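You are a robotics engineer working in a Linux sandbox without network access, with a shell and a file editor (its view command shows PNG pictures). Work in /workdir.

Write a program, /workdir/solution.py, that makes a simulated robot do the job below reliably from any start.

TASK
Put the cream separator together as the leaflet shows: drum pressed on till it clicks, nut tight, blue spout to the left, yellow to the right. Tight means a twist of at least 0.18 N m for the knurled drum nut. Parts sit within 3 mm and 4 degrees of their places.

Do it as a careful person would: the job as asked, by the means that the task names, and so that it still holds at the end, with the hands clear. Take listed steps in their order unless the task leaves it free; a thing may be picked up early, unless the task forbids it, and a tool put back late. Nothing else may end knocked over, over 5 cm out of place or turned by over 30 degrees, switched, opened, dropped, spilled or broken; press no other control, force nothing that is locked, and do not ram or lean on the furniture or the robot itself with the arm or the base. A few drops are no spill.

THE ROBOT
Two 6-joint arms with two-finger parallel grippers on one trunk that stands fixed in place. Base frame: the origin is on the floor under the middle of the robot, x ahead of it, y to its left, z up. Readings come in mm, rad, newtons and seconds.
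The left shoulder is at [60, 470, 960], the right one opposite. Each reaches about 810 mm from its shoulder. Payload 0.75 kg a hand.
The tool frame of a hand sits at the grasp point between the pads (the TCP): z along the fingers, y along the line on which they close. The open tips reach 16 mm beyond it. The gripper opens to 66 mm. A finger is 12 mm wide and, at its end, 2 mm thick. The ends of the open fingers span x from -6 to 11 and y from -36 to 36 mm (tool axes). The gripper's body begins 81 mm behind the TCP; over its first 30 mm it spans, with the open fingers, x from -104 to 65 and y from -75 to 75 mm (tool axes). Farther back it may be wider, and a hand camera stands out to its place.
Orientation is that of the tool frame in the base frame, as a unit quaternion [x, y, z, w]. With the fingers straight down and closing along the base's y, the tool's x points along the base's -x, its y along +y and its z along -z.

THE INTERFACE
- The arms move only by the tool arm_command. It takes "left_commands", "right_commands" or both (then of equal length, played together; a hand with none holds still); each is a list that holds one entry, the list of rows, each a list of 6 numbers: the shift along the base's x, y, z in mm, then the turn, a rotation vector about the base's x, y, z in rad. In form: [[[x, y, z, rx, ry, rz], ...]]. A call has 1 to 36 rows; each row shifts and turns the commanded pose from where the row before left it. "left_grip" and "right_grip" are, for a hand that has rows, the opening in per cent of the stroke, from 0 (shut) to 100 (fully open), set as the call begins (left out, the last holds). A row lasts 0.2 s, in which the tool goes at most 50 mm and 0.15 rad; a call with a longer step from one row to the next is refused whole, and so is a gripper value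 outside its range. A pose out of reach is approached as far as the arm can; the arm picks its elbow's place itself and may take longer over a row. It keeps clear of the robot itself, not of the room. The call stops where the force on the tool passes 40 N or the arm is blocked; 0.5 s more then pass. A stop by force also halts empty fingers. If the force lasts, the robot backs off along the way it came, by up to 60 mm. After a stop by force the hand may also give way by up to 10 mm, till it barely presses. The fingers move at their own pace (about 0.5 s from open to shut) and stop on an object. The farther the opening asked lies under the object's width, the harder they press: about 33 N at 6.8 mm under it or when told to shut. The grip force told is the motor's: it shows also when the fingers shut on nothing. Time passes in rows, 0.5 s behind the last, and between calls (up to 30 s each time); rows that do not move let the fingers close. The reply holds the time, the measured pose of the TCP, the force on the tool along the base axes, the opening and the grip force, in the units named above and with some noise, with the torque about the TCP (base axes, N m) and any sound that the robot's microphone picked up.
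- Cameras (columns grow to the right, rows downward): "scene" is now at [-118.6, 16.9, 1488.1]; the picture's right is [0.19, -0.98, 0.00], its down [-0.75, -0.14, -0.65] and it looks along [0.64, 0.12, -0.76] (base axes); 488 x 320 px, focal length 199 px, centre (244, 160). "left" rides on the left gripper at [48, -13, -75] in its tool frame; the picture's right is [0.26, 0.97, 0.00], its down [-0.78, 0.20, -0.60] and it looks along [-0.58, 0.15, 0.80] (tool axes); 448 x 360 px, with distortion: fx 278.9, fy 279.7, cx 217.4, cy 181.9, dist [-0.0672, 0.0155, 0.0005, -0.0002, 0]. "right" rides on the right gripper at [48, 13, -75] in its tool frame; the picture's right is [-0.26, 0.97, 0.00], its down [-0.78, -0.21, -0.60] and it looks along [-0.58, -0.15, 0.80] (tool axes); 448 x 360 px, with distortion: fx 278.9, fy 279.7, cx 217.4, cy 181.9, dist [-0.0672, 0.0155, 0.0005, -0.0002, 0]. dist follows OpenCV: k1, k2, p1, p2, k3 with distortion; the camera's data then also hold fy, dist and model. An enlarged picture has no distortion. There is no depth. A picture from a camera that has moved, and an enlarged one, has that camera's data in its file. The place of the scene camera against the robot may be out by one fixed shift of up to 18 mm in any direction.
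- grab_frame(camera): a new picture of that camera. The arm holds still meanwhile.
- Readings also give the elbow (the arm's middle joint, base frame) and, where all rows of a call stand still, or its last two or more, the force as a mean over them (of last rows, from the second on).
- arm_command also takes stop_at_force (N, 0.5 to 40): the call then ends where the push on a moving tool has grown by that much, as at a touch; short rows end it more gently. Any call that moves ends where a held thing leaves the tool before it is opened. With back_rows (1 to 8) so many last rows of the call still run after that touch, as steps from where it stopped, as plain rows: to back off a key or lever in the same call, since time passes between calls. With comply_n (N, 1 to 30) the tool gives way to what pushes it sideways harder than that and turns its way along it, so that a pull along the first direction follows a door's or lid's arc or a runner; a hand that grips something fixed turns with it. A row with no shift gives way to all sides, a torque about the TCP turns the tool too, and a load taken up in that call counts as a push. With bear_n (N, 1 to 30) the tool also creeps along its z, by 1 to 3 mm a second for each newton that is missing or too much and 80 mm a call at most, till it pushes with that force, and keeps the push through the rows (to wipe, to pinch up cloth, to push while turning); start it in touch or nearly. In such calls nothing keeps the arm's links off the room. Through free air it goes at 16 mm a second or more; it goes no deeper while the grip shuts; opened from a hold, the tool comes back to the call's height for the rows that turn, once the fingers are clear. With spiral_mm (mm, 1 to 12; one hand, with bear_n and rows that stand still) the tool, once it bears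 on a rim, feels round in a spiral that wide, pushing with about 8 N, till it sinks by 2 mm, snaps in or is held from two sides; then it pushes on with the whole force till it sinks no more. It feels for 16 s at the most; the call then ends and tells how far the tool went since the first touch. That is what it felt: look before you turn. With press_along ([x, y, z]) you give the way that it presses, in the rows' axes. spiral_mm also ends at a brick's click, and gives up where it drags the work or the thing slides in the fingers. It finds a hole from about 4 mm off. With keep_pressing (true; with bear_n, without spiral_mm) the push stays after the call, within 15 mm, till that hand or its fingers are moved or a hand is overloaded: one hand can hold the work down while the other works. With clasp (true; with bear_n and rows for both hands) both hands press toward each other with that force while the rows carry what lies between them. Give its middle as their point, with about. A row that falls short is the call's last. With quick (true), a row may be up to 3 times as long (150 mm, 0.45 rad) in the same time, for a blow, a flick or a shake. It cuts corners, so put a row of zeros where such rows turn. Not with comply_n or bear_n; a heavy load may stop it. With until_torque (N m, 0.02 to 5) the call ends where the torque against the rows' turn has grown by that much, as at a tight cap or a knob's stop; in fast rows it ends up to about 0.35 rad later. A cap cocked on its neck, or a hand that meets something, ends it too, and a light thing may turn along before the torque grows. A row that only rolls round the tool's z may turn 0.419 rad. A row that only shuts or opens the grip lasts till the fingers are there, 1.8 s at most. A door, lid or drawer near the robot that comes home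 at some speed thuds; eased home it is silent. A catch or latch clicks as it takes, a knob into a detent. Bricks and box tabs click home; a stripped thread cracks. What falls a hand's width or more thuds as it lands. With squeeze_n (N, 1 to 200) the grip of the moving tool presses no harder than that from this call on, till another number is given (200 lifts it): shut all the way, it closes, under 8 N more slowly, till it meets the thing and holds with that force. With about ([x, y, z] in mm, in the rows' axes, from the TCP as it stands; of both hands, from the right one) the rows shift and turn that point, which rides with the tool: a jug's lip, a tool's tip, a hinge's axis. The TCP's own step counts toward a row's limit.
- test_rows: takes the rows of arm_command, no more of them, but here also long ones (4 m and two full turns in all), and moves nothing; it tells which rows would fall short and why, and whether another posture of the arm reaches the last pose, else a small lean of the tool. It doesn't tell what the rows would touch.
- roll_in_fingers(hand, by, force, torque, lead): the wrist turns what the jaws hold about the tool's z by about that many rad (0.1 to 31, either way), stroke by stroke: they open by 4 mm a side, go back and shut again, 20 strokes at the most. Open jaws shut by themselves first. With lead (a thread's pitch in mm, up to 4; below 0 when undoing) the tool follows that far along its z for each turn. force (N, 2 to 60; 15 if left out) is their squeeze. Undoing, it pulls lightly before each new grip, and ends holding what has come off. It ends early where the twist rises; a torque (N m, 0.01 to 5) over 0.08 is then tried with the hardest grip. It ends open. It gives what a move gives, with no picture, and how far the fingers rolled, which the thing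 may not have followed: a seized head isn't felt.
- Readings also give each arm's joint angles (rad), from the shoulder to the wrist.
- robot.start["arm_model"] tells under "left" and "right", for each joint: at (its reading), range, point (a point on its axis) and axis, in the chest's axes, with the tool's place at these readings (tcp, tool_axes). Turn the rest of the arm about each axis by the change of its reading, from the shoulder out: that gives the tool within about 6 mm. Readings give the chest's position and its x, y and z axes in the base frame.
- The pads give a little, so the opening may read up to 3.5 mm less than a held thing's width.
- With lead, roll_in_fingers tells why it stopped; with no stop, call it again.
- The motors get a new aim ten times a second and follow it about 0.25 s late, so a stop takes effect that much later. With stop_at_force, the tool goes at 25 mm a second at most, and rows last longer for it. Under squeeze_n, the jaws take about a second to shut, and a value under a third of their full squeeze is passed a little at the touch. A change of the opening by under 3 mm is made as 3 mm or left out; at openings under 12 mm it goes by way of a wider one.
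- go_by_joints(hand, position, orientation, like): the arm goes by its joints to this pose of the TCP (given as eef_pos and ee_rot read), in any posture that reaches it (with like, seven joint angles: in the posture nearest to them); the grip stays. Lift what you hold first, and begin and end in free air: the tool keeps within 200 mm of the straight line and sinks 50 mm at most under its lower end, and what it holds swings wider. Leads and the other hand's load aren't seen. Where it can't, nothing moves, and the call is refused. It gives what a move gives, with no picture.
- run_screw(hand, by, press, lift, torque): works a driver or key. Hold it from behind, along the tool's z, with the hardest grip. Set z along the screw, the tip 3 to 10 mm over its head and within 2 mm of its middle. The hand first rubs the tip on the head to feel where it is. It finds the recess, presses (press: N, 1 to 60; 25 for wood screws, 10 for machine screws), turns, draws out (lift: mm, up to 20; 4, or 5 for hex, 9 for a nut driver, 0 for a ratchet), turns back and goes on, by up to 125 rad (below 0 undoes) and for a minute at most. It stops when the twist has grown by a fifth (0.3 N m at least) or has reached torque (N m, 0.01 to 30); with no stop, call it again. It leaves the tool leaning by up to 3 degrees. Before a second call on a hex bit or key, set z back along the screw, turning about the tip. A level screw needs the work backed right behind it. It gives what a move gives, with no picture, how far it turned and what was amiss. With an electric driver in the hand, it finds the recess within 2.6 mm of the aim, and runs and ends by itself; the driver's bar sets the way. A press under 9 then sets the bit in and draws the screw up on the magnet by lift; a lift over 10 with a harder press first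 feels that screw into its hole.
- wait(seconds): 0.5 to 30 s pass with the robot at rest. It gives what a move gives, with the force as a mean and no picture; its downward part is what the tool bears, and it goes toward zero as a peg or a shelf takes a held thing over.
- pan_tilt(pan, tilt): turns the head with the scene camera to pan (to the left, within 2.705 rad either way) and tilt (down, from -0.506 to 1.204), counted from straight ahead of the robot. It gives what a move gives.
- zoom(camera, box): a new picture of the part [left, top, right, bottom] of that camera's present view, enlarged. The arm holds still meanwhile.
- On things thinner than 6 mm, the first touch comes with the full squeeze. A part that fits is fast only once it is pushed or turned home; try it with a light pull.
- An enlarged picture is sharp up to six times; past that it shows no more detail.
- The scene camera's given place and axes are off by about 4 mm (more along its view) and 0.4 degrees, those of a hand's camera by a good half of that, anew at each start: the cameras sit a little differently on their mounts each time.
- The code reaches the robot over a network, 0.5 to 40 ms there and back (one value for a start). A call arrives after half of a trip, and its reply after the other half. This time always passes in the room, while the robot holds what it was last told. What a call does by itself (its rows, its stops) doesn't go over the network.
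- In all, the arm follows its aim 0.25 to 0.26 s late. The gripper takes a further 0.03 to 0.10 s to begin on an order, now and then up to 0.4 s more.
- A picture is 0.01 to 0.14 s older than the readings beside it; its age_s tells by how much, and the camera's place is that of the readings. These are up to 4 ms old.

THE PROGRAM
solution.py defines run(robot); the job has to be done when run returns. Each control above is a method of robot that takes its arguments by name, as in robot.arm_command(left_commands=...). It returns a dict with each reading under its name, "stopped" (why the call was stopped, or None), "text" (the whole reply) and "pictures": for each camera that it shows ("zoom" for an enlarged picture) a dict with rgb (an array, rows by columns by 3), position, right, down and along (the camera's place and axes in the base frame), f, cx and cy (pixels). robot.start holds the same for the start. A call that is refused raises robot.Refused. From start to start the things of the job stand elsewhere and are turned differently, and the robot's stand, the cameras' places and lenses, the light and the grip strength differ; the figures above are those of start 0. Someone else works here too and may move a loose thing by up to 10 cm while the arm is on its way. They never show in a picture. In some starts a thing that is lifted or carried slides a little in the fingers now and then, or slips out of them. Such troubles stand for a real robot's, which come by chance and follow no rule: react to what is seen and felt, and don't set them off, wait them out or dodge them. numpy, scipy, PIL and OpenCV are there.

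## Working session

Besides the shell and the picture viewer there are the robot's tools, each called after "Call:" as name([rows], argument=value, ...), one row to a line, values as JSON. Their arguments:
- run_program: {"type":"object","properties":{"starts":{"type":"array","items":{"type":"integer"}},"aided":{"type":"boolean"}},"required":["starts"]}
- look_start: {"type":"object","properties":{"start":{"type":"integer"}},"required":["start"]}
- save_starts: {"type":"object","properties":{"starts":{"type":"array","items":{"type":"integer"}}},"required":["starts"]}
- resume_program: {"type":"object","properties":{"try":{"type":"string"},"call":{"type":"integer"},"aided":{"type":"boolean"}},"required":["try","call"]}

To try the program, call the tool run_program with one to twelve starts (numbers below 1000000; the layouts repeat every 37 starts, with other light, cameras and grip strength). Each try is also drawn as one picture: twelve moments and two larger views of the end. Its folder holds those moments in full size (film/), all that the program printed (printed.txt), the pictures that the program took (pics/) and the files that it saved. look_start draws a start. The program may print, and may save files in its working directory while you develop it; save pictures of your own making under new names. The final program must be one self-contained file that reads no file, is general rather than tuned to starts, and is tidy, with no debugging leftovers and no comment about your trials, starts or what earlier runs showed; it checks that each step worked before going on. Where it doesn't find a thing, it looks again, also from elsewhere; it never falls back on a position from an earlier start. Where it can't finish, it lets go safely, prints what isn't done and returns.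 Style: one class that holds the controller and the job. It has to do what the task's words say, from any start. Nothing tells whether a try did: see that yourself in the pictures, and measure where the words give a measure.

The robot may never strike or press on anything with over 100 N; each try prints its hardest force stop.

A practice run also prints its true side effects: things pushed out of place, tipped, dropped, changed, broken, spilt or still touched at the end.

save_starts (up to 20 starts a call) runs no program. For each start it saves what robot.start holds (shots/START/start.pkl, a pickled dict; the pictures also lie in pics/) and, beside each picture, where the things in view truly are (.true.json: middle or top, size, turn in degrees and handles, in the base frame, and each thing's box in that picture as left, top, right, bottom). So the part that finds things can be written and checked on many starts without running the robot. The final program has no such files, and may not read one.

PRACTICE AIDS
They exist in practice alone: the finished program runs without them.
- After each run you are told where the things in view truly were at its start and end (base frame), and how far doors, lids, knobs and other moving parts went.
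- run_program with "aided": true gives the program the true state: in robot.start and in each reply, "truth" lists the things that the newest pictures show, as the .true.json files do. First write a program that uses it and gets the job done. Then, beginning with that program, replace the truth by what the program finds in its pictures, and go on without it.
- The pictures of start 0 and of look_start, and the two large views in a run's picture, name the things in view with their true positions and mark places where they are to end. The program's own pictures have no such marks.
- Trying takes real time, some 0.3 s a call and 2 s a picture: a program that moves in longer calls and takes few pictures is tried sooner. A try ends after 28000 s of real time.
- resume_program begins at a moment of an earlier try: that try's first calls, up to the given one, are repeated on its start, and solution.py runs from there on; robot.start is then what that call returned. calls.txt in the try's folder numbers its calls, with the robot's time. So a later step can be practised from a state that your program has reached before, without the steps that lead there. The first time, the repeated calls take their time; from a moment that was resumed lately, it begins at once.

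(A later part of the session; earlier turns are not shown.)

```bash
cd /workdir; cat src/h_motion.py src/i_plan.py
```

```text
    # ------------------------------------------------------------ moving

    def command_for(self, hand, q, sense=0.0, push=0.0):
        """The pose to command so that the soft joints, moving in a sense, rest at q and push down."""
        links = link_frames(q)
        weight, effort = weight_torques(links), joint_torques(links, links[5][:3, 3], -push * UP)
        play = JOINT_PLAY + (0, 0.001 * abs(weight[1]), 0, 0, 0, 0)
        sense = np.clip(sense + effort / 0.1, -1, 1)
        return frame(SHOULDERS[hand]) @ link_frames(q + JOINT_GIVE * (effort - weight) + play * sense)[5]

    def send(self, hand, poses, **options):
        """Plays commanded poses as rows; tells whether they all ran."""
        rows = []
        for pose in poses:
            step = np.r_[(pose - self.aim[hand])[:3, 3], untwist(pose @ inv(self.aim[hand]))[3:]]
            count = int(max(norm(step[:3]) / 48, norm(step[3:]) / 0.145)) + 1
            rows += [(step / count).tolist()] * count
            self.aim[hand] = pose
        for first in range(0, len(rows), 36):
            self.read(self.robot.arm_command(**{hand + "_commands": [rows[first:first + 36]]}, **options))
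            if self.now["stopped"] or "out of reach" in self.now["text"]:
                for halted in SIDE if self.now["stopped"] else [hand]:
                    self.aim[halted], self.trim[halted] = self.command_for(halted, self.q[halted]), np.zeros(6)
                return False
        return True

    def drive(self, hand, path, speed=30.0, push=0.0, learn=True, **options):
        """Follows joint angles from where the arm is, at so many mm a row, easing in and out."""
        fine = [self.q[hand]]
        for q in path:
            fine += list(np.linspace(fine[-1], q, int(abs(q - fine[-1]).max() / 0.05) + 2)[1:])
        tools = [link_frames(q)[5] for q in fine]
        steps = np.array([untwist(inv(a) @ b) for a, b in zip(tools, tools[1:])])
        way = np.r_[0, np.cumsum(np.maximum(norm(steps[:, :3], axis=1) / speed, norm(steps[:, 3:], axis=1) / 0.11))]
        count = int(way[-1]) + (3 if way[-1] > 1.5 else 2)
        pace = np.minimum(np.minimum(np.arange(count), np.arange(count)[::-1]) + 1, 3)
        marks = np.cumsum(pace) / pace.sum() * way[-1]
        poses, last, sense = [], fine[0], np.zeros(6)
        for q in np.stack([np.interp(marks, way, column) for column in np.transpose(fine)], 1):
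            sense = np.clip(sense + (q - last) / (0.001, 0.001, 0.002, 0.003, 0.003, 0.004), -1, 1)
            poses.append(self.command_for(hand, q + self.trim[hand], sense, push))
            last = q
        done = self.send(hand, poses, **options)
        if done and learn:
            self.trim[hand] += 0.3 * np.clip(fine[-1] - self.q[hand], -0.012, 0.012)
        return done

    def grip(self, hand, opening, **options):
        self.opening[hand] = opening
        self.send(hand, [self.aim[hand]] * 3, **{hand + "_grip": min(100 * opening / STROKE, 100)}, **options)
        return self.now[hand + "_gripper_width"]

    def line(self, hand, start, end):
        """Joint angles along a straight move of the tool, or None if it leaves the joints' ranges."""
        step = untwist(inv(start) @ end)
        shares = np.linspace(0, 1, int(norm(step[:3]) / 8 + norm(step[3:]) / 0.1) + 2)[1:]
        path = self.solve(hand, np.array([start @ twist(share * step) for share in shares]))
        return list(path) if within_range(path, 0.08).all() else None

    def slide(self, hand, tool, speed=12.0, **options):
        """Moves the tool straight to a pose."""
        path = self.line(hand, self.tool(hand), tool)
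        return path is not None and self.drive(hand, path, speed, **options)

    def settle(self, hand, tool, sideways=0.8, upright=2.0):
        """Corrects until the tool is at a pose, within so many mm; tells whether it got near."""
        def miss():
            now = self.tool(hand)
            return norm(np.r_[(now - tool)[:3, 3] / (sideways, sideways, upright), untwist(inv(tool) @ now)[3:] / 0.02])

        for tolerance in (1, 1, 1, 1.2, 1.4, 1.7):
            if miss() < tolerance or not self.slide(hand, tool):
                break
        return miss() < 3

    # ------------------------------------------------------------ keeping clear

    def terrain(self, hand=None, without=None, extra=()):
        """Height maps of all that stands in a hand's way, with a narrow and a wide margin."""
        spots = MAP_CORNER + MAP_CELL * (np.indices(MAP_SHAPE).transpose(1, 2, 0) + 0.5)
        heights = np.where(spots[..., 0] < TRUNK_FRONT, TRUNK_TOP, self.ground(spots)).astype(np.float32)
        clouds = [moved(self.pose(name), SKINS[name]) for name in self.anchor
                  if name not in (without, "board") and self.held.get(name, "") != hand]
        if hand:
            clouds += [moved(pose, body.skin) + shift for body, pose in self.arm_bodies(OTHER[hand])
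                       for shift in ((8, 8, 8), (8, -8, 8), (-8, 8, 8), (-8, -8, 8))]
        points = np.vstack(clouds + list(extra))
        np.maximum.at(heights, map_cells(points), points[:, 2].astype(np.float32))
        return Record(narrow=cv2.dilate(heights, np.ones((3, 3))) + 1.0,
                      wide=cv2.dilate(heights, cv2.getStructuringElement(cv2.MORPH_ELLIPSE, (15, 15))) + 12.0)

    def hand_points(self, hand, width):
        """Points on a hand in tool axes, with the part that it holds."""
        finger = FINGER.skin + (0, width / 2, 0)
        palm = [body.skin + 3 * unit(body.skin - body.centre) for body in PALM + [CAMERA_CASE[hand]]]
        return np.vstack([finger, finger * (1, -1, 1)] + palm)

    def clearance(self, hand, q, points, heights):
        """How far the given points of the tool and the forearm stay above a height map."""
        links = self.links(hand, q)
        points = np.vstack([moved(links[5], points), moved(links[2], ARM_LINK.skin)])
        return (points[:, 2] - heights[map_cells(points)]).min()

    def route(self, hand, goal, opening):
        """A clear path to the joint angles: straight, or by way of raised ends."""
        if abs(goal - self.q[hand]).max() < 0.02:
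            return [goal]
        terrain = self.terrain(hand)
        points = np.vstack([self.hand_points(hand, opening)] + [
            moved(inv(self.tool(hand)) @ self.pose(name), SPARSE[name]) for name in self.held
            if self.held[name] == hand])

        def exits(q):
            tool = self.links(hand, q)[5]
            homeward = unit(np.r_[SHOULDERS[hand][:2] - tool[:2, 3], 0])
            floor = min(0, self.clearance(hand, q, points, terrain.narrow)) - 0.5
            for rise, back in EXITS:
                for aside in (0, 25, -25, 70, -70):
                    path = self.line(hand, tool, frame(rise * UP + back * homeward + aside * np.cross(UP, homeward))
                                     @ tool)
                    if (path is not None and self.clearance(hand, path[-1], points, terrain.wide) > 0
                            and all(self.clearance(hand, p, points, terrain.narrow) > floor for p in path)):
                        yield rise + back + 4 * abs(aside), path
                        break

        def free(a, b):
            return all(self.clearance(hand, q, points, terrain.wide) > 0
                       for q in np.linspace(a, b, int((abs(b - a) @ (60, 50, 35, 20, 20, 12))) + 2))

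        pairs = sorted(itertools.product(exits(self.q[hand]), exits(goal)), key=lambda pair: pair[0][0] + pair[1][0])
        for detour in ([], [PARKED[hand] * (0, 1, 1, 1, 1, 1) + (goal[0], 0, 0, 0, 0, 0)], [PARKED[hand]]):
            for (_, out), (_, back) in pairs:
                stops = [out[-1], *detour, back[-1]]
                if all(free(a, b) for a, b in zip(stops, stops[1:])):
                    return out + detour + back[::-1] + [goal]
        return None

    def travel(self, hand, goal, opening=None):
        """Takes a hand to the joint angles through free air; an empty one changes its opening there."""
        width = self.now[hand + "_gripper_width"]
        path = self.route(hand, goal, width if opening is None else opening)
        if path is None:
            return False
        if opening is not None and abs(opening - width) > 2:
            self.grip(hand, opening)
        return self.drive(hand, path)

    def park(self, hand):
        return abs(self.q[hand] - PARKED[hand]).max() < 0.1 or self.travel(hand, PARKED[hand])

    def park_both(self):
        for hand in SIDE:
            self.park(hand)

    # ------------------------------------------------------------ planning

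    def seat(self, name):
        """A part's place: on the axis of the part which takes it or, if it has play, halfway to the motor's."""
        guide = GUIDES[name] if GUIDES.get(name) in self.seated else "motor"
        middle = (self.pose(guide if name in TIGHT_FITS else "motor") + self.pose(guide))[:2, 3] / 2
        return frame((*middle, self.pose("motor")[2, 3] + SEATS[name]), (0, 0, HEADINGS.get(name, 0) + self.facing))

    def rest(self, name):
        """Where a part comes to rest when it is set on: the nut stays at the top of its thread."""
        return raised(self.seat(name), THREAD * (name == "nut"))

    def goals(self, name):
        """The poses in which a part may be set on the separator, with what speaks against each."""
        seat = self.rest(name)
        if name == "stopper":
            return [(seat @ turn, 0 if i % 18 == 0 else 12) for i, turn in enumerate(TURNS)]
        return [(seat, 0), (raised(seat, FLOAT_DROP), 5)] if name == "float" else [(seat, 0)]

    def stages(self, name, terrain):
        """Poses on free parts of the board where a part can be put down to be taken anew."""
        attitudes = TURNS[:1] if name in ROUND else TURNS[::3]
        if name == "stopper":
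            attitudes = [*TURNS[:18:2], *(attitudes @ LYING[0])]
        elif lean(self.pose(name)) > 0.8:
            attitudes = [*attitudes, *(TURNS[::3] @ frame(turn=untwist(self.pose(name))[3:]))]
        board, found = self.pose("board")[:3, 3], []
        for x, y in itertools.product(np.arange(-140, 70, 25), np.arange(-330, 331, 30)):
            for attitude in attitudes:
                shift = board + (x, y, -moved(attitude, DENSE[name])[:, 2].min())
                points = moved(attitude, SPARSE[name][:400]) + shift
                foot = points[points[:, 2] < board[2] + 3]
                if ((abs(foot - board)[:, :2] < BOARD_HALF + (15 if name in WIDE else -8)).all()
                        and terrain.wide[map_cells(points)].max() < board[2] + 13):
                    found.append(frame(shift) @ attitude)
        found.sort(key=lambda pose: pose[0, 3] + 0.4 * abs(pose[1, 3]))
        toppled = name == "stopper" and lean(self.pose(name)) > 0.8
        return [(found[i], 8.0 if toppled and lean(found[i]) < 0.8 else 4.0)
                for i in self.random.permutation(min(len(found), 800))[:150]]

    @staticmethod
    def hover_height(name, pose, terrain):
        """How far a part has to rise from a pose to be free of what is under it or reaches through it."""
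        points = moved(pose, np.vstack([SPARSE[name], SHAPES[name][0].centre]))
        return max(terrain.narrow[map_cells(points)].max() - points[:, 2].min(), 5) + 9

    def way_in(self, hand, tool, kind, terrain, part):
        """The pose from which the open hand can come straight to a grip on a part's points, if there is one."""
        points = self.hand_points(hand, kind.opening)
        there = moved(tool, points)
        if (there[:, 2] < terrain.narrow[map_cells(there)]).any() or touches(hand, tool, kind.opening, part):
            return None
        for upward in (0, 0.6, 3):
            away = unit(upward * UP - tool[:3, 2])
            path = self.line(hand, tool, frame(45 * away) @ tool)
            if (path is not None and within_range(path[-1])
                    and all(self.clearance(hand, q, points, terrain.narrow) > 0 for q in path)
                    and not any(touches(hand, frame(way * away) @ tool, kind.opening, part) for way in range(9, 46, 9))):
                return frame(45 * away) @ tool
        return None

    def terminal(self, name, pose, cost, terrain, picking=False):
        """A pose of a part at one end of a move, with what speaks against each hand, kind of grip and turn there."""
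        kinds = grips_of(name, self.covered(name))
        tools = pose @ np.array([kind.ready if picking else kind.tools for kind in kinds])
        rises = (0, 0 if self.covered(name) else self.hover_height(name, pose, terrain))
        costs = np.array([sum(strain(self.solve(hand, raised(tools, rise))) for rise in rises) for hand in SIDE])
        costs += np.array([[np.inf if kind.slewed and pose[2, 2] < 0.9 else kind.cost] for kind in kinds])
        return Record(pose=pose, tools=tools, terrain=terrain, tried=set(),
                      costs=np.where(tools[..., 2, 2] > -0.05, np.inf, costs / 2 + cost))

    def plan(self, name, limit, before=(), after=(), whim=0.0):
        """A part's next move: straight to the separator if that costs under a limit, else the cheapest way.

        Points that are to be kept clear of may be given for the time before it is taken, and after.
        A whim adds chance to the costs, so that a move which failed isn't tried in the same way again.
        """
        def pooled(ends):
            costs = np.min([end.costs for end in ends], 0)
            return costs.min(-1, keepdims=True) if name in ROUND else costs

        def leg(origin, ends):
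            """The cheapest way from one end to any of some others: at both, the end and (hand, kind, turn)."""
            total = pooled([origin]) + pooled(ends)
            hand, kind, turn = np.unravel_index(total.argmin(), total.shape)
            turns = slice(None) if name in ROUND else turn
            return [(end, (hand, kind, end.costs[hand, kind].argmin() if name in ROUND else turn))
                    for end in (origin, min(ends, key=lambda end: end.costs[hand, kind, turns].min()))]

        def clear(end, grip):
            if grip not in end.tried:
                end.tried.add(grip)
                if self.way_in(hands[grip[0]], end.tools[grip[1:]], kinds[grip[1]], end.terrain,
                               moved(end.pose, DENSE[name])) is None:
                    end.costs[grip] = np.inf
            return end.costs[grip] < np.inf

        hands, kinds = list(SIDE), grips_of(name, self.covered(name))
        later = self.terrain(without=name, extra=after)
        start = self.terminal(name, self.pose(name), 0, self.terrain(without=name, extra=before), True)
        start.costs += whim * self.random.random(start.costs.shape[:2] + (1,))
        goals, stages = [self.terminal(name, *goal, later) for goal in self.goals(name)], None
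        for _ in range(4000):
            here, onward = pooled([start]), pooled(goals)
            cost, via = (here + onward).min() if limit else np.inf, None
            if cost > limit and stages is None:
                stages = [self.terminal(name, *stage, later) for stage in self.stages(name, later)]
            for stage in stages or []:
                there = pooled([stage])
                total = (here + there).min() + (there + onward).min()
                if total < cost:
                    cost, via = total, stage
            if cost == np.inf:
                return None
            steps = leg(start, goals) if via is None else leg(start, [via]) + leg(via, goals)
            if all(clear(*step) for step in steps):
                (_, (hand, kind, turn)), (end, (_, _, end_turn)) = steps[:2]
                hold = kinds[kind].tools[turn]
                return Record(name=name, hand=hands[hand], kind=kinds[kind], start=start.pose, hold=hold,
                              tool=kinds[kind].ready[turn], final=via is None, cost=cost,
                              watched=via is None or name == "stopper",
                              goal=end.tools[kind, end_turn] @ inv(hold))
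        return None
```

```bash
cd /workdir; cat src/j_look.py
```

```text
    # ------------------------------------------------------------ looking

    def snap(self, camera, box=None):
        if box is None:
            return self.robot.grab_frame(camera=camera)["pictures"][camera]
        return self.robot.zoom(camera=camera, box=[int(edge) for edge in box])["pictures"]["zoom"]

    def lens(self, camera):
        """A camera's plain picture from before, moved to where the camera is now."""
        pic, mount = self.plain[camera]
        return Record(**{**vars(pic), "given": self.reading.get(camera, np.eye(4)) @ mount})

    def focus(self, camera, points):
        """A picture that is enlarged as far as the given points allow."""
        lens = self.lens(camera)
        pixels = project(lens, moved(inv(self.camera(lens)), points))
        low, high = pixels.min(0), pixels.max(0)
        share = max(((high - low + 24) / lens.size).max(), 1 / 6 if camera == "scene" else 1 / 3)
        if share > 0.8:
            return picture(camera, self.snap(camera))
        half = np.round(lens.size * share / 2)
        middle = np.clip(np.round((low + high) / 2), half, lens.size - half)
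        return picture(camera, self.snap(camera, [*(middle - half), *(middle + half)]))

    def overview(self):
        """The whole work place from the head, put together from six enlarged pictures."""
        width, height = self.lens("scene").size // 4
        tiles = [[self.snap("scene", (left, top, left + width, top + height))
                  for left in width // 2 + width * np.arange(3)] for top in (height - 10, 2 * height - 10)]
        return picture("scene", {**tiles[0][0], "rgb": np.vstack([np.hstack([tile["rgb"] for tile in row])
                                                                  for row in tiles])})

    def loosen(self, key, spread):
        self.cov[self.slot[key], self.slot[key]] += np.diag(np.square(spread))

    def loosen_turn(self, name, point, spread):
        """Allows for a part having turned about the upright through one of its points."""
        pose = twist(self.error(name)) @ self.anchor[name][1]
        way = spread * np.r_[np.cross(moved(pose, point), pose[:3, 2]), pose[:3, 2]]
        self.cov[self.slot[name], self.slot[name]] += np.outer(way, way)

    def age(self):
        """Lets go of what was known about an arm's error in a posture that it has left."""
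        for hand in SIDE:
            change, slot = norm(self.q[hand] - self.looked_from[hand]), self.slot[hand, "slack"]
            kept = np.exp(-change / 0.4)
            self.state[slot] *= kept
            self.cov[slot] *= kept
            self.cov[:, slot] *= kept
            self.loosen((hand, "slack"), np.array(ARM_ERRORS["slack"]) * np.sqrt(1.02 - kept ** 2))
            self.loosen((hand, "joints"), np.full(6, 0.001 * np.sqrt(change)))
            self.looked_from[hand] = self.q[hand]

    def match(self, pics, name):
        """Fits all known things to the pictures; gives how well each body of one of them matches, if in view."""
        self.age()
        views, qualities = self.fit(pics, [key for key in self.anchor if key != "leaflet"]), []
        for body in SHAPES[name]:
            shares = [view.quality for view in views if view.body is body for _ in view.points]
            if len(shares) > 15:
                qualities.append(np.mean(shares))
        return qualities or [0.0]

    def look(self, name, cameras, *spreads, around=None, more=()):
        """Measures a part, allowing for wider and wider spreads until it matches well; gives how well, or 0."""
        points = moved(self.pose(name), SPARSE[name])
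        points = points if around is None else np.vstack([points, around])
        pics = [self.focus(camera, points) for camera in cameras] + list(more)
        self.age()
        state, cov, best = self.state, self.cov, None
        for spread in spreads:
            if best and name in SPOUTS and best.qualities[-1] < MATCHED < best.qualities[0]:
                self.anchor[name] = best.anchor[0], best.anchor[1] @ self.spout_turn(pics, name, self.pose(name))
            self.state, self.cov = state, cov.copy()
            self.loosen(name, spread)
            self.loosen_turn(name, np.zeros(3), 0.1 if best and name not in ROUND else 0.0)
            qualities = self.match(pics, name)
            if best is None or np.mean(qualities) > max(np.mean(best.qualities) + 0.05, MATCHED):
                best = Record(qualities=qualities, state=self.state, cov=self.cov, anchor=self.anchor[name])
            self.state, self.cov, self.anchor[name] = best.state, best.cov, best.anchor
            if (min if spread is spreads[0] else np.mean)(best.qualities) > WELL_MATCHED:
                break
        return best.qualities[0] if best.qualities[0] > MATCHED else 0.0

    def stack_pictures(self, cameras):
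        """Pictures of the whole separator, whose parts may have been pushed sideways on each other."""
        riders = [name for name in STACK if name in self.seated]
        self.loosen("motor", CREPT)
        for lowest, name in enumerate(riders):
            shear = SHEAR * (4 if GUIDES.get(name) in self.held else 1)
            self.loosen_turn(name, np.zeros(3), 0.0 if name in ROUND else shear / 60)
            for axis in (0, 1):
                rows = [self.slot[rider].start + axis for rider in riders[lowest:]]
                self.cov[np.ix_(rows, rows)] += shear ** 2
        points = np.vstack([moved(self.pose(name), SPARSE[name]) for name in ("motor", *riders)])
        return [self.focus(camera, points) for camera in cameras]

    def viewpoints(self, hand, target, distances, elevations):
        """Clear postures in which a hand's camera looks at a point, with their bearings and elevations."""
        heading = bearing(hand, frame(target))
        place, axis = map(np.array, CAMERA_MOUNT[hand])
        terrain, points, found = self.terrain(hand), self.hand_points(hand, STROKE)[::5], []
        for swing, elevation, distance in itertools.product(np.radians(np.arange(-60, 61, 15)), elevations, distances):
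            tool = tool_pointing(heading + swing, PI / 2 - elevation - np.arctan2(-axis[0], axis[2]))
            tool[:3, 3] = target - moved(tool, place + distance * unit(axis))
            q = self.solve(hand, tool)
            if strain(q) < 3 and self.clearance(hand, q, points, terrain.wide) > 15:
                found.append(Record(q=q, eye=moved(tool, place), distance=distance, swing=swing, elevation=elevation))
        return found

    def watch(self, hand, name):
        """Brings a hand to where its camera sees a part from the side, across the head's view."""
        points = moved(self.pose(name), SPARSE[name][:150])
        target, head = points.mean(0), self.camera(self.lens("scene"))[:3, 3]
        obstacles = [entry for entry in self.obstacles(self.lens(hand)) if entry[0] is not FINGER]
        foot = points[points[:, 2] < points[:, 2].min() + 20]

        def merit(view):
            seen = unhidden(foot + 3 * unit(view.eye - foot), view.eye, obstacles).mean()
            across = norm(np.cross(unit(view.eye - target), unit(head - target)))
            return 4 * min(seen, 0.4) + 2 * across - view.distance / 300 - 0.3 * strain(view.q)

        views = self.viewpoints(hand, target, (260, 320, 400), np.radians((15, 25, 35, 45)))
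        return any(self.travel(hand, view.q, STROKE) for view in sorted(views, key=merit, reverse=True)[:3])

    # ------------------------------------------------------------ taking stock

    def find_motor(self, pic):
        """Finds the motor, by which all other places are then reckoned."""
        prior = self.state.copy(), self.cov.copy()
        if not self.find("motor", [pic], [TURNS[:1]], np.array([380.0, -300]), np.array([720.0, 300])):
            return False
        motor, (self.state, self.cov) = frame((*self.pose("motor")[:2, 3], TABLE + BOARD_THICKNESS)), prior
        self.assume("motor", motor, np.zeros(6))
        self.assume("board", motor @ frame((-50, 0, 0)), (2, 2, 0, 0, 0, 0))
        self.assume("holder", motor @ frame((40, 145, 0)), (2, 2, 0, 0, 0, 0))
        self.match([pic], "motor")
        return True

    def find_loose(self, name, pics):
        """Searches the whole work place for a part in the ways that it can stand or lie."""
        middle = self.pose("board")[:2, 3]
        if name == "leaflet":
            return self.find(name, pics, [about(2, np.radians(np.arange(-24, 25, 3))) @ about(1, 0.53)],
                             middle + (220, -500), middle + (440, 200))
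        ways = [TURNS[:1]]
        if name == "stopper":
            ways = [TURNS[:18:2]] + [TURNS[::2] @ lying for lying in LYING]
        elif name in self.handled:
            ways += [TURNS[::2] @ about(0, tilt) for tilt in TIPPED.get(name, [])]
        return self.find(name, pics, ways, middle - (215, 530), middle + (310, 530))

    def search_for(self, name, overview):
        """Looks for a part with the hands' cameras, from one place after another."""
        middle = self.pose("board")[:3, 3]
        for spot, hand in itertools.product(((170, 0, 0), (0, 250, 0), (0, -250, 0), (-100, 0, 0)), SIDE):
            views = self.viewpoints(hand, middle + spot, (380, 460), np.radians((35, 45, 55)))
            view = min(views, key=lambda view: strain(view.q) - 2 * view.elevation, default=None)
            if view and self.travel(hand, view.q, STROKE):
                pic = picture(hand, self.snap(hand))
                self.match([pic], "motor")
                found = self.find_loose(name, [pic, overview])
                self.park(hand)
                if found:
                    return True
        return False

    def astray(self, overview):
        """The loose things whose places are unknown, or which the picture doesn't show there."""
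        self.age()
        views = self.fit([overview], [name for name in self.anchor if name != "leaflet"])
        return [name for name in ("motor", *BY_SIZE) if name not in self.seated and (
            name not in self.anchor or any(view.quality < 0.3 and len(view.points) > 20 for view in views
                                           if view.body is SHAPES[name][0]))]

    def take_stock(self):
        """Looks over the work place and finds anew whatever has been moved."""
        if not self.astray(self.overview()):
            return
        self.park_both()
        overview = self.overview()
        lost = self.astray(overview)
        if "motor" in lost:
            lost.remove("motor")
            self.loosen("motor", (50, 50, 0, 0, 0, 0))
            self.match([overview], "motor")
        for name in lost:
            self.forget(name)
        for name in [name for name in lost if not self.find_loose(name, [overview])]:
            self.search_for(name, overview)

    def calibrate(self, hand):
        """Learns an arm's errors from pictures of the things taken in different postures."""
        views = self.viewpoints(hand, self.pose("motor")[:3, 3] + 80 * UP, (340, 400), np.radians((30, 40, 50)))
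        for swing, elevation in ((0, 0.87), (0.6, 0.52), (-0.6, 0.52)):
            view = min(views, default=None,
                       key=lambda view: norm((view.swing - swing, view.elevation - elevation)) + view.distance / 1e3)
            if view and self.travel(hand, view.q + (0, 0, 0, 0, 0, 0.7 * swing), STROKE):
                self.match([picture(hand, self.snap(hand))], "motor")
        self.park(hand)

    def survey(self):
        """Finds the motor and the things around it, and learns the arms' errors."""
        for hand in SIDE:
            self.drive(hand, [PARKED[hand]])
        for pan, tilt in ((0.0, 0.87), (0.12, 0.8), (-0.12, 0.8)):
            self.read(self.robot.pan_tilt(pan=pan, tilt=tilt))
            pic = picture("scene", self.snap("scene"))
            self.plain["scene"] = pic, pic.given
            overview = self.overview()
            if self.find_motor(overview):
                break
        else:
            raise Stuck("the motor was not found")
        for name in ("leaflet", *BY_SIZE):
            self.find_loose(name, [overview])
        for hand in SIDE:
            self.calibrate(hand)

    def motor_heading(self):
        """How far the motor is turned from facing the robot, by the side edges of its dark label."""
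        angles, heights = np.meshgrid(np.radians(np.arange(-55, 55.1, 0.25)), np.arange(36, 67, 2.0))
        radii = np.interp(heights, *SHAPES["motor"][0].profile[2:6, ::-1].T)
        points = moved(self.pose("motor"), np.stack([-radii * np.cos(angles), -radii * np.sin(angles), heights], -1))
        pic = self.focus("scene", points[[0, -1]].reshape(-1, 3))
        pixels = project(pic, moved(inv(self.camera(pic)), points)).astype(np.float32)
        slope = np.gradient(np.median(cv2.remap(pic.tones[..., 0], pixels, None, cv2.INTER_LINEAR), 0))
        first, last = angles[0, slope.argmin()], angles[0, slope.argmax()]
        return (first + last) / 2 if abs(last - first - LABEL_WIDTH) < 0.06 else 0.0
```

```bash
cd /workdir; cat -n src/k_job.py | sed -n 1,240p
```

```text
     1	    # ------------------------------------------------------------ handling parts
     2	
     3	    def tool_for(self, name, pose):
     4	        """The tool pose that brings a held part to a pose."""
     5	        return pose @ inv(self.pose(name)) @ self.tool(self.held[name])
     6	
     7	    def misfit(self, name, pose):
     8	        """How far a part is from a pose: sideways and upward in mm, leaning and turned in degrees."""
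     9	        between = inv(pose) @ self.pose(name)
    10	        turn = abs(yaw(between)) if name in SPOUTS else 0
    11	        return np.array([norm(between[:2, 3]), abs(between[2, 3]), np.degrees(lean(between)), np.degrees(turn)])
    12	
    13	    def holds(self, move):
    14	        return max(move.kind.width - 4.5, 0.9) < self.now[move.hand + "_gripper_width"] < move.kind.width + 3
    15	
    16	    def way_out(self, move, tool):
    17	        part = moved(self.pose(move.name), DENSE[move.name]) if move.name in self.anchor else np.zeros((1, 3))
    18	        return self.way_in(move.hand, tool, move.kind, self.terrain(without=move.name), part)
    19	
    20	    def withdraw(self, move):
    21	        """Draws the open hand back from a part."""
    22	        outside = self.way_out(move, self.tool(move.hand))
    23	        self.slide(move.hand, raised(self.tool(move.hand), 35) if outside is None else outside)
    24	
    25	    def approach(self, move):
    26	        """Brings the open hand to the planned grip, by sight; fails if the part isn't where it was."""
    27	        name, hand = move.name, move.hand
    28	        self.park(OTHER[hand])
    29	        outside = self.way_out(move, move.start @ move.tool)
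    30	        if outside is None or not self.travel(hand, self.solve(hand, outside), move.kind.opening):
    31	            return False
    32	        outside = inv(move.start) @ outside
    33	        for share in (0.65, 1.0):
    34	            if not self.look(name, [hand], RESTING, NUDGED):
    35	                self.forget(name)
    36	                return False
    37	            if self.misfit(name, move.start)[0] > 9:
    38	                return False
    39	            self.slide(hand, self.pose(name) @ outside @ twist(share * untwist(inv(outside) @ move.tool)))
    40	        self.look(name, [hand], RESTING)
    41	        return self.settle(hand, self.pose(name) @ move.tool)
    42	
    43	    def take(self, move):
    44	        """Grips a part; tells whether the hand holds it."""
    45	        name, hand = move.name, move.hand
    46	        self.handled.add(name)
    47	        self.grip(hand, 0, squeeze_n=SQUEEZES.get(name, FIRM_GRIP))
    48	        if not self.holds(move):
    49	            return False
    50	        self.assume(name, self.tool(hand) @ inv(move.hold), GRIPPED, hand)
    51	        move.start = self.pose(name)
    52	        if move.kind.wall:
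    53	            self.loosen_turn(name, move.hold[:3, 3], 0.04)
    54	        return True
    55	
    56	    def lift(self, move):
    57	        """Lifts a gripped part clear; tells whether it came along."""
    58	        rise = self.hover_height(move.name, move.start, self.terrain(without=move.name))
    59	        self.slide(move.hand, raised(self.tool(move.hand), rise))
    60	        return self.holds(move) and self.look(move.name, [move.hand], HELD, SLIPPED, SLID)
    61	
    62	    def sight(self, move, *spreads):
    63	        """Measures a part near its goal; on the separator, together with the parts that are on already."""
    64	        more = self.stack_pictures(["scene", OTHER[move.hand]]) if move.final else []
    65	        return self.look(move.name, ["scene", *SIDE] if move.watched else ["scene", move.hand], *spreads,
    66	                         around=moved(move.goal, SPARSE[move.name]), more=more)
    67	
    68	    def check(self, move):
    69	        """Measures a held part against its goal; tells whether the hand still has it."""
    70	        return self.holds(move) and self.sight(move, HELD, SLIPPED, SLID)
    71	
    72	    def target(self, move):
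    73	        """The goal of a move, which on the separator follows what was last seen of that."""
    74	        if move.final:
    75	            move.goal[:2, 3] = self.seat(move.name)[:2, 3]
    76	        return move.goal
    77	
    78	    def align(self, move, height, near):
    79	        """Brings the held part to within some mm of the line over its goal, by sight."""
    80	        for _ in range(4):
    81	            self.settle(move.hand, self.tool_for(move.name, raised(self.target(move), height)), near, 2.5)
    82	            if not self.check(move):
    83	                return False
    84	            misfit = self.misfit(move.name, raised(self.target(move), height)) / (near + 0.3, 4, 1.8, 1.5)
    85	            if misfit.max() < 1:
    86	                break
    87	        return misfit.max() < 2.5
    88	
    89	    def bring(self, move):
    90	        """Carries a held part to just over its goal."""
    91	        name, hand = move.name, move.hand
    92	        rise = self.hover_height(name, move.goal, self.terrain(without=name))
    93	        for _ in range(2):
    94	            if self.travel(hand, self.solve(hand, self.tool_for(name, raised(move.goal, rise)))):
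    95	                break
    96	            if not self.holds(move):
    97	                return False
    98	        else:
    99	            return False
   100	        if move.watched:
   101	            self.watch(OTHER[hand], name)
   102	        if not move.final:
   103	            return self.align(move, rise, 4.0)
   104	        return rise < GATES[name] + 13 or self.align(move, rise, 2.0)
   105	
   106	    def gap(self, move):
   107	        """How far a held part is over its goal."""
   108	        return self.pose(move.name)[2, 3] - move.goal[2, 3]
   109	
   110	    def lower(self, move):
   111	        """Lowers a held part gently on to its goal; tells whether it got there, or into its tight fit."""
   112	        loose = move.name in (*WIDE, "float")
   113	        for push in (2, 6) if loose else (4, 9):
   114	            self.slide(move.hand, self.tool_for(move.name, self.target(move)), 5.0, push=push, learn=False)
   115	            if not self.check(move):
   116	                return False
   117	            if self.gap(move) < (TIGHT_FITS.get(move.name, 2.0) if move.final and not loose else 3.2):
   118	                return True
   119	        return False
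   120	
   121	    def press(self, move):
   122	        """Pushes a held part into its tight fit, harder and harder, until it clicks or is seen to be home."""
   123	        name, hand, offset = move.name, move.hand, np.zeros(3)
   124	        for push in range(12, 62, 6):
   125	            before, tool = self.gap(move), self.tool_for(name, self.target(move))
   126	            self.slide(hand, frame(offset) @ tool, push=push, learn=False)
   127	            offset[:2] += 0.7 * (tool - self.tool(hand))[:2, 3]
   128	            hardest = self.now["stopped"] or self.now[hand + "_contact_force"][2] > 34
   129	            if name == "drum":
   130	                home = self.clicks > 0
   131	            else:
   132	                home = self.check(move) and self.gap(move) < 2.0 and (hardest or self.gap(move) > before - 0.8)
   133	            if home or hardest or not self.holds(move):
   134	                break
   135	        return home
   136	
   137	    def off_axis(self, name):
   138	        return (self.pose(name) - self.pose("motor"))[:2, 3]
   139	
   140	    def nested_under(self, name):
   141	        """The parts that a seated one draws along, once their play is used up."""
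   142	        return [] if name == "float" else [lower for lower in WIDE if SEATS[lower] < SEATS[name] and lower in self.seated]
   143	
   144	    def shift(self, move, place):
   145	        """Moves a held part sideways in its seat."""
   146	        pose = raised(move.goal, self.gap(move) / 2)
   147	        pose[:2, 3] = place
   148	        self.settle(move.hand, self.tool_for(move.name, pose), 0.7, 2.5)
   149	
   150	    def finish(self, move):
   151	        """Presses a lowered part home if it fits tightly, takes the push off and centres it and those under it."""
   152	        home = move.name not in TIGHT_FITS or self.press(move)
   153	        self.slide(move.hand, self.tool_for(move.name, raised(move.goal, self.gap(move))), learn=False)
   154	        for lower in self.nested_under(move.name):
   155	            for limit in (2.3, 1.5, 1.5, 1.5, 1.5):
   156	                if norm(self.off_axis(lower)) < limit or not self.holds(move):
   157	                    break
   158	                self.shift(move, self.pose(move.name)[:2, 3] - self.off_axis(lower))
   159	                self.check(move)
   160	        self.shift(move, self.target(move)[:2, 3])
   161	        return home
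   162	
   163	    def insert(self, move):
   164	        """Fits a held part into its seat, lifting it and aiming anew if it jams."""
   165	        self.clicks = 0
   166	        for attempt in range(3):
   167	            if attempt:
   168	                self.slide(move.hand, raised(self.tool(move.hand), 8))
   169	            if not self.align(move, GATES[move.name] + 5, 0.8):
   170	                break
   171	            if self.lower(move):
   172	                return self.finish(move)
   173	            if not self.holds(move):
   174	                break
   175	        return False
   176	
   177	    def entered(self, name):
   178	        """Whether a part stands in its seat or is on the way down into it."""
   179	        limits = (4, TIGHT_FITS[name] + 3, 5) if name in TIGHT_FITS else (4, *FIT[1:3])
   180	        return self.covered(name) or (self.misfit(name, self.rest(name))[:3] < limits).all()
   181	
   182	    def sits(self, name, leeway):
   183	        """Whether a part stands well in its seat, with the stack within a leeway of the motor's axis."""
   184	        return ((self.misfit(name, self.rest(name)) < FIT).all() and norm(self.off_axis(name)) < leeway
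   185	                and all(norm(self.off_axis(lower)) < max(leeway, 2.6) for lower in self.nested_under(name)))
   186	
   187	    def put_back(self, move):
   188	        """Returns a held part to where it was taken."""
   189	        name, hand = move.name, move.hand
   190	        move.goal, move.final = move.start, False
   191	        rise = self.hover_height(name, move.goal, self.terrain(without=name))
   192	        for tool in (self.tool_for(name, move.goal), move.goal @ move.hold):
   193	            if self.holds(move) and self.travel(hand, self.solve(hand, raised(tool, rise))):
   194	                self.slide(hand, tool, 5.0, push=3, learn=False)
   195	                self.slide(hand, self.tool(hand), learn=False)
   196	                return
   197	
   198	    def release(self, move):
   199	        """Lets go of whatever the hand grips, and draws it back."""
   200	        name, hand, opening = move.name, move.hand, move.kind.opening
   201	        if name in self.held and self.holds(move):
   202	            self.assume(name, self.pose(name), RELEASED)
   203	            self.loosen_turn(name, np.zeros(3), 0.0 if name in ROUND else 0.02)
   204	        else:
   205	            self.forget(name)
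   206	        for _ in range(3):
   207	            if self.grip(hand, opening, squeeze_n=FIRM_GRIP) > opening - 4:
   208	                break
   209	            self.grip(hand, 0, squeeze_n=SQUEEZES.get(name, FIRM_GRIP))     # the fingertips are caught under a rim
   210	            self.settle(hand, raised(self.tool(hand), 3.5), 2.0, 1.0)
   211	        self.withdraw(move)
   212	
   213	    def transfer(self, move):
   214	        """Carries out a planned move; whether or not that works, the hand ends empty."""
   215	        name = move.name
   216	        if not self.approach(move):
   217	            return False
   218	        self.move = move
   219	        if move.final and self.entered(name):
   220	            if name not in SPOUTS:
   221	                move.goal = move.goal @ about(2, yaw(inv(move.goal) @ move.start))
   222	            self.watch(OTHER[move.hand], name)
   223	            done = self.take(move) and self.check(move) and self.finish(move)
   224	        else:
   225	            done = (self.take(move) and self.lift(move) and self.bring(move)
   226	                    and (self.insert(move) if move.final else self.lower(move)))
   227	        if not done and name in self.held and self.holds(move) and not self.entered(name):
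   228	            self.put_back(move)
   229	        self.release(move)
   230	        self.move = None
   231	        return self.follow_up(move) and done
   232	
   233	    def follow_up(self, move):
   234	        """Measures a part that has left the hand; one that got lost may have fallen on the separator."""
   235	        if move.name in self.anchor and self.sight(move, RESTING, NUDGED):
   236	            return True
   237	        if move.final:
   238	            self.assume(move.name, self.rest(move.name), RELEASED)
   239	            if self.sight(move, RESTING, NUDGED, DROPPED) > WELL_MATCHED:
   240	                return True
```

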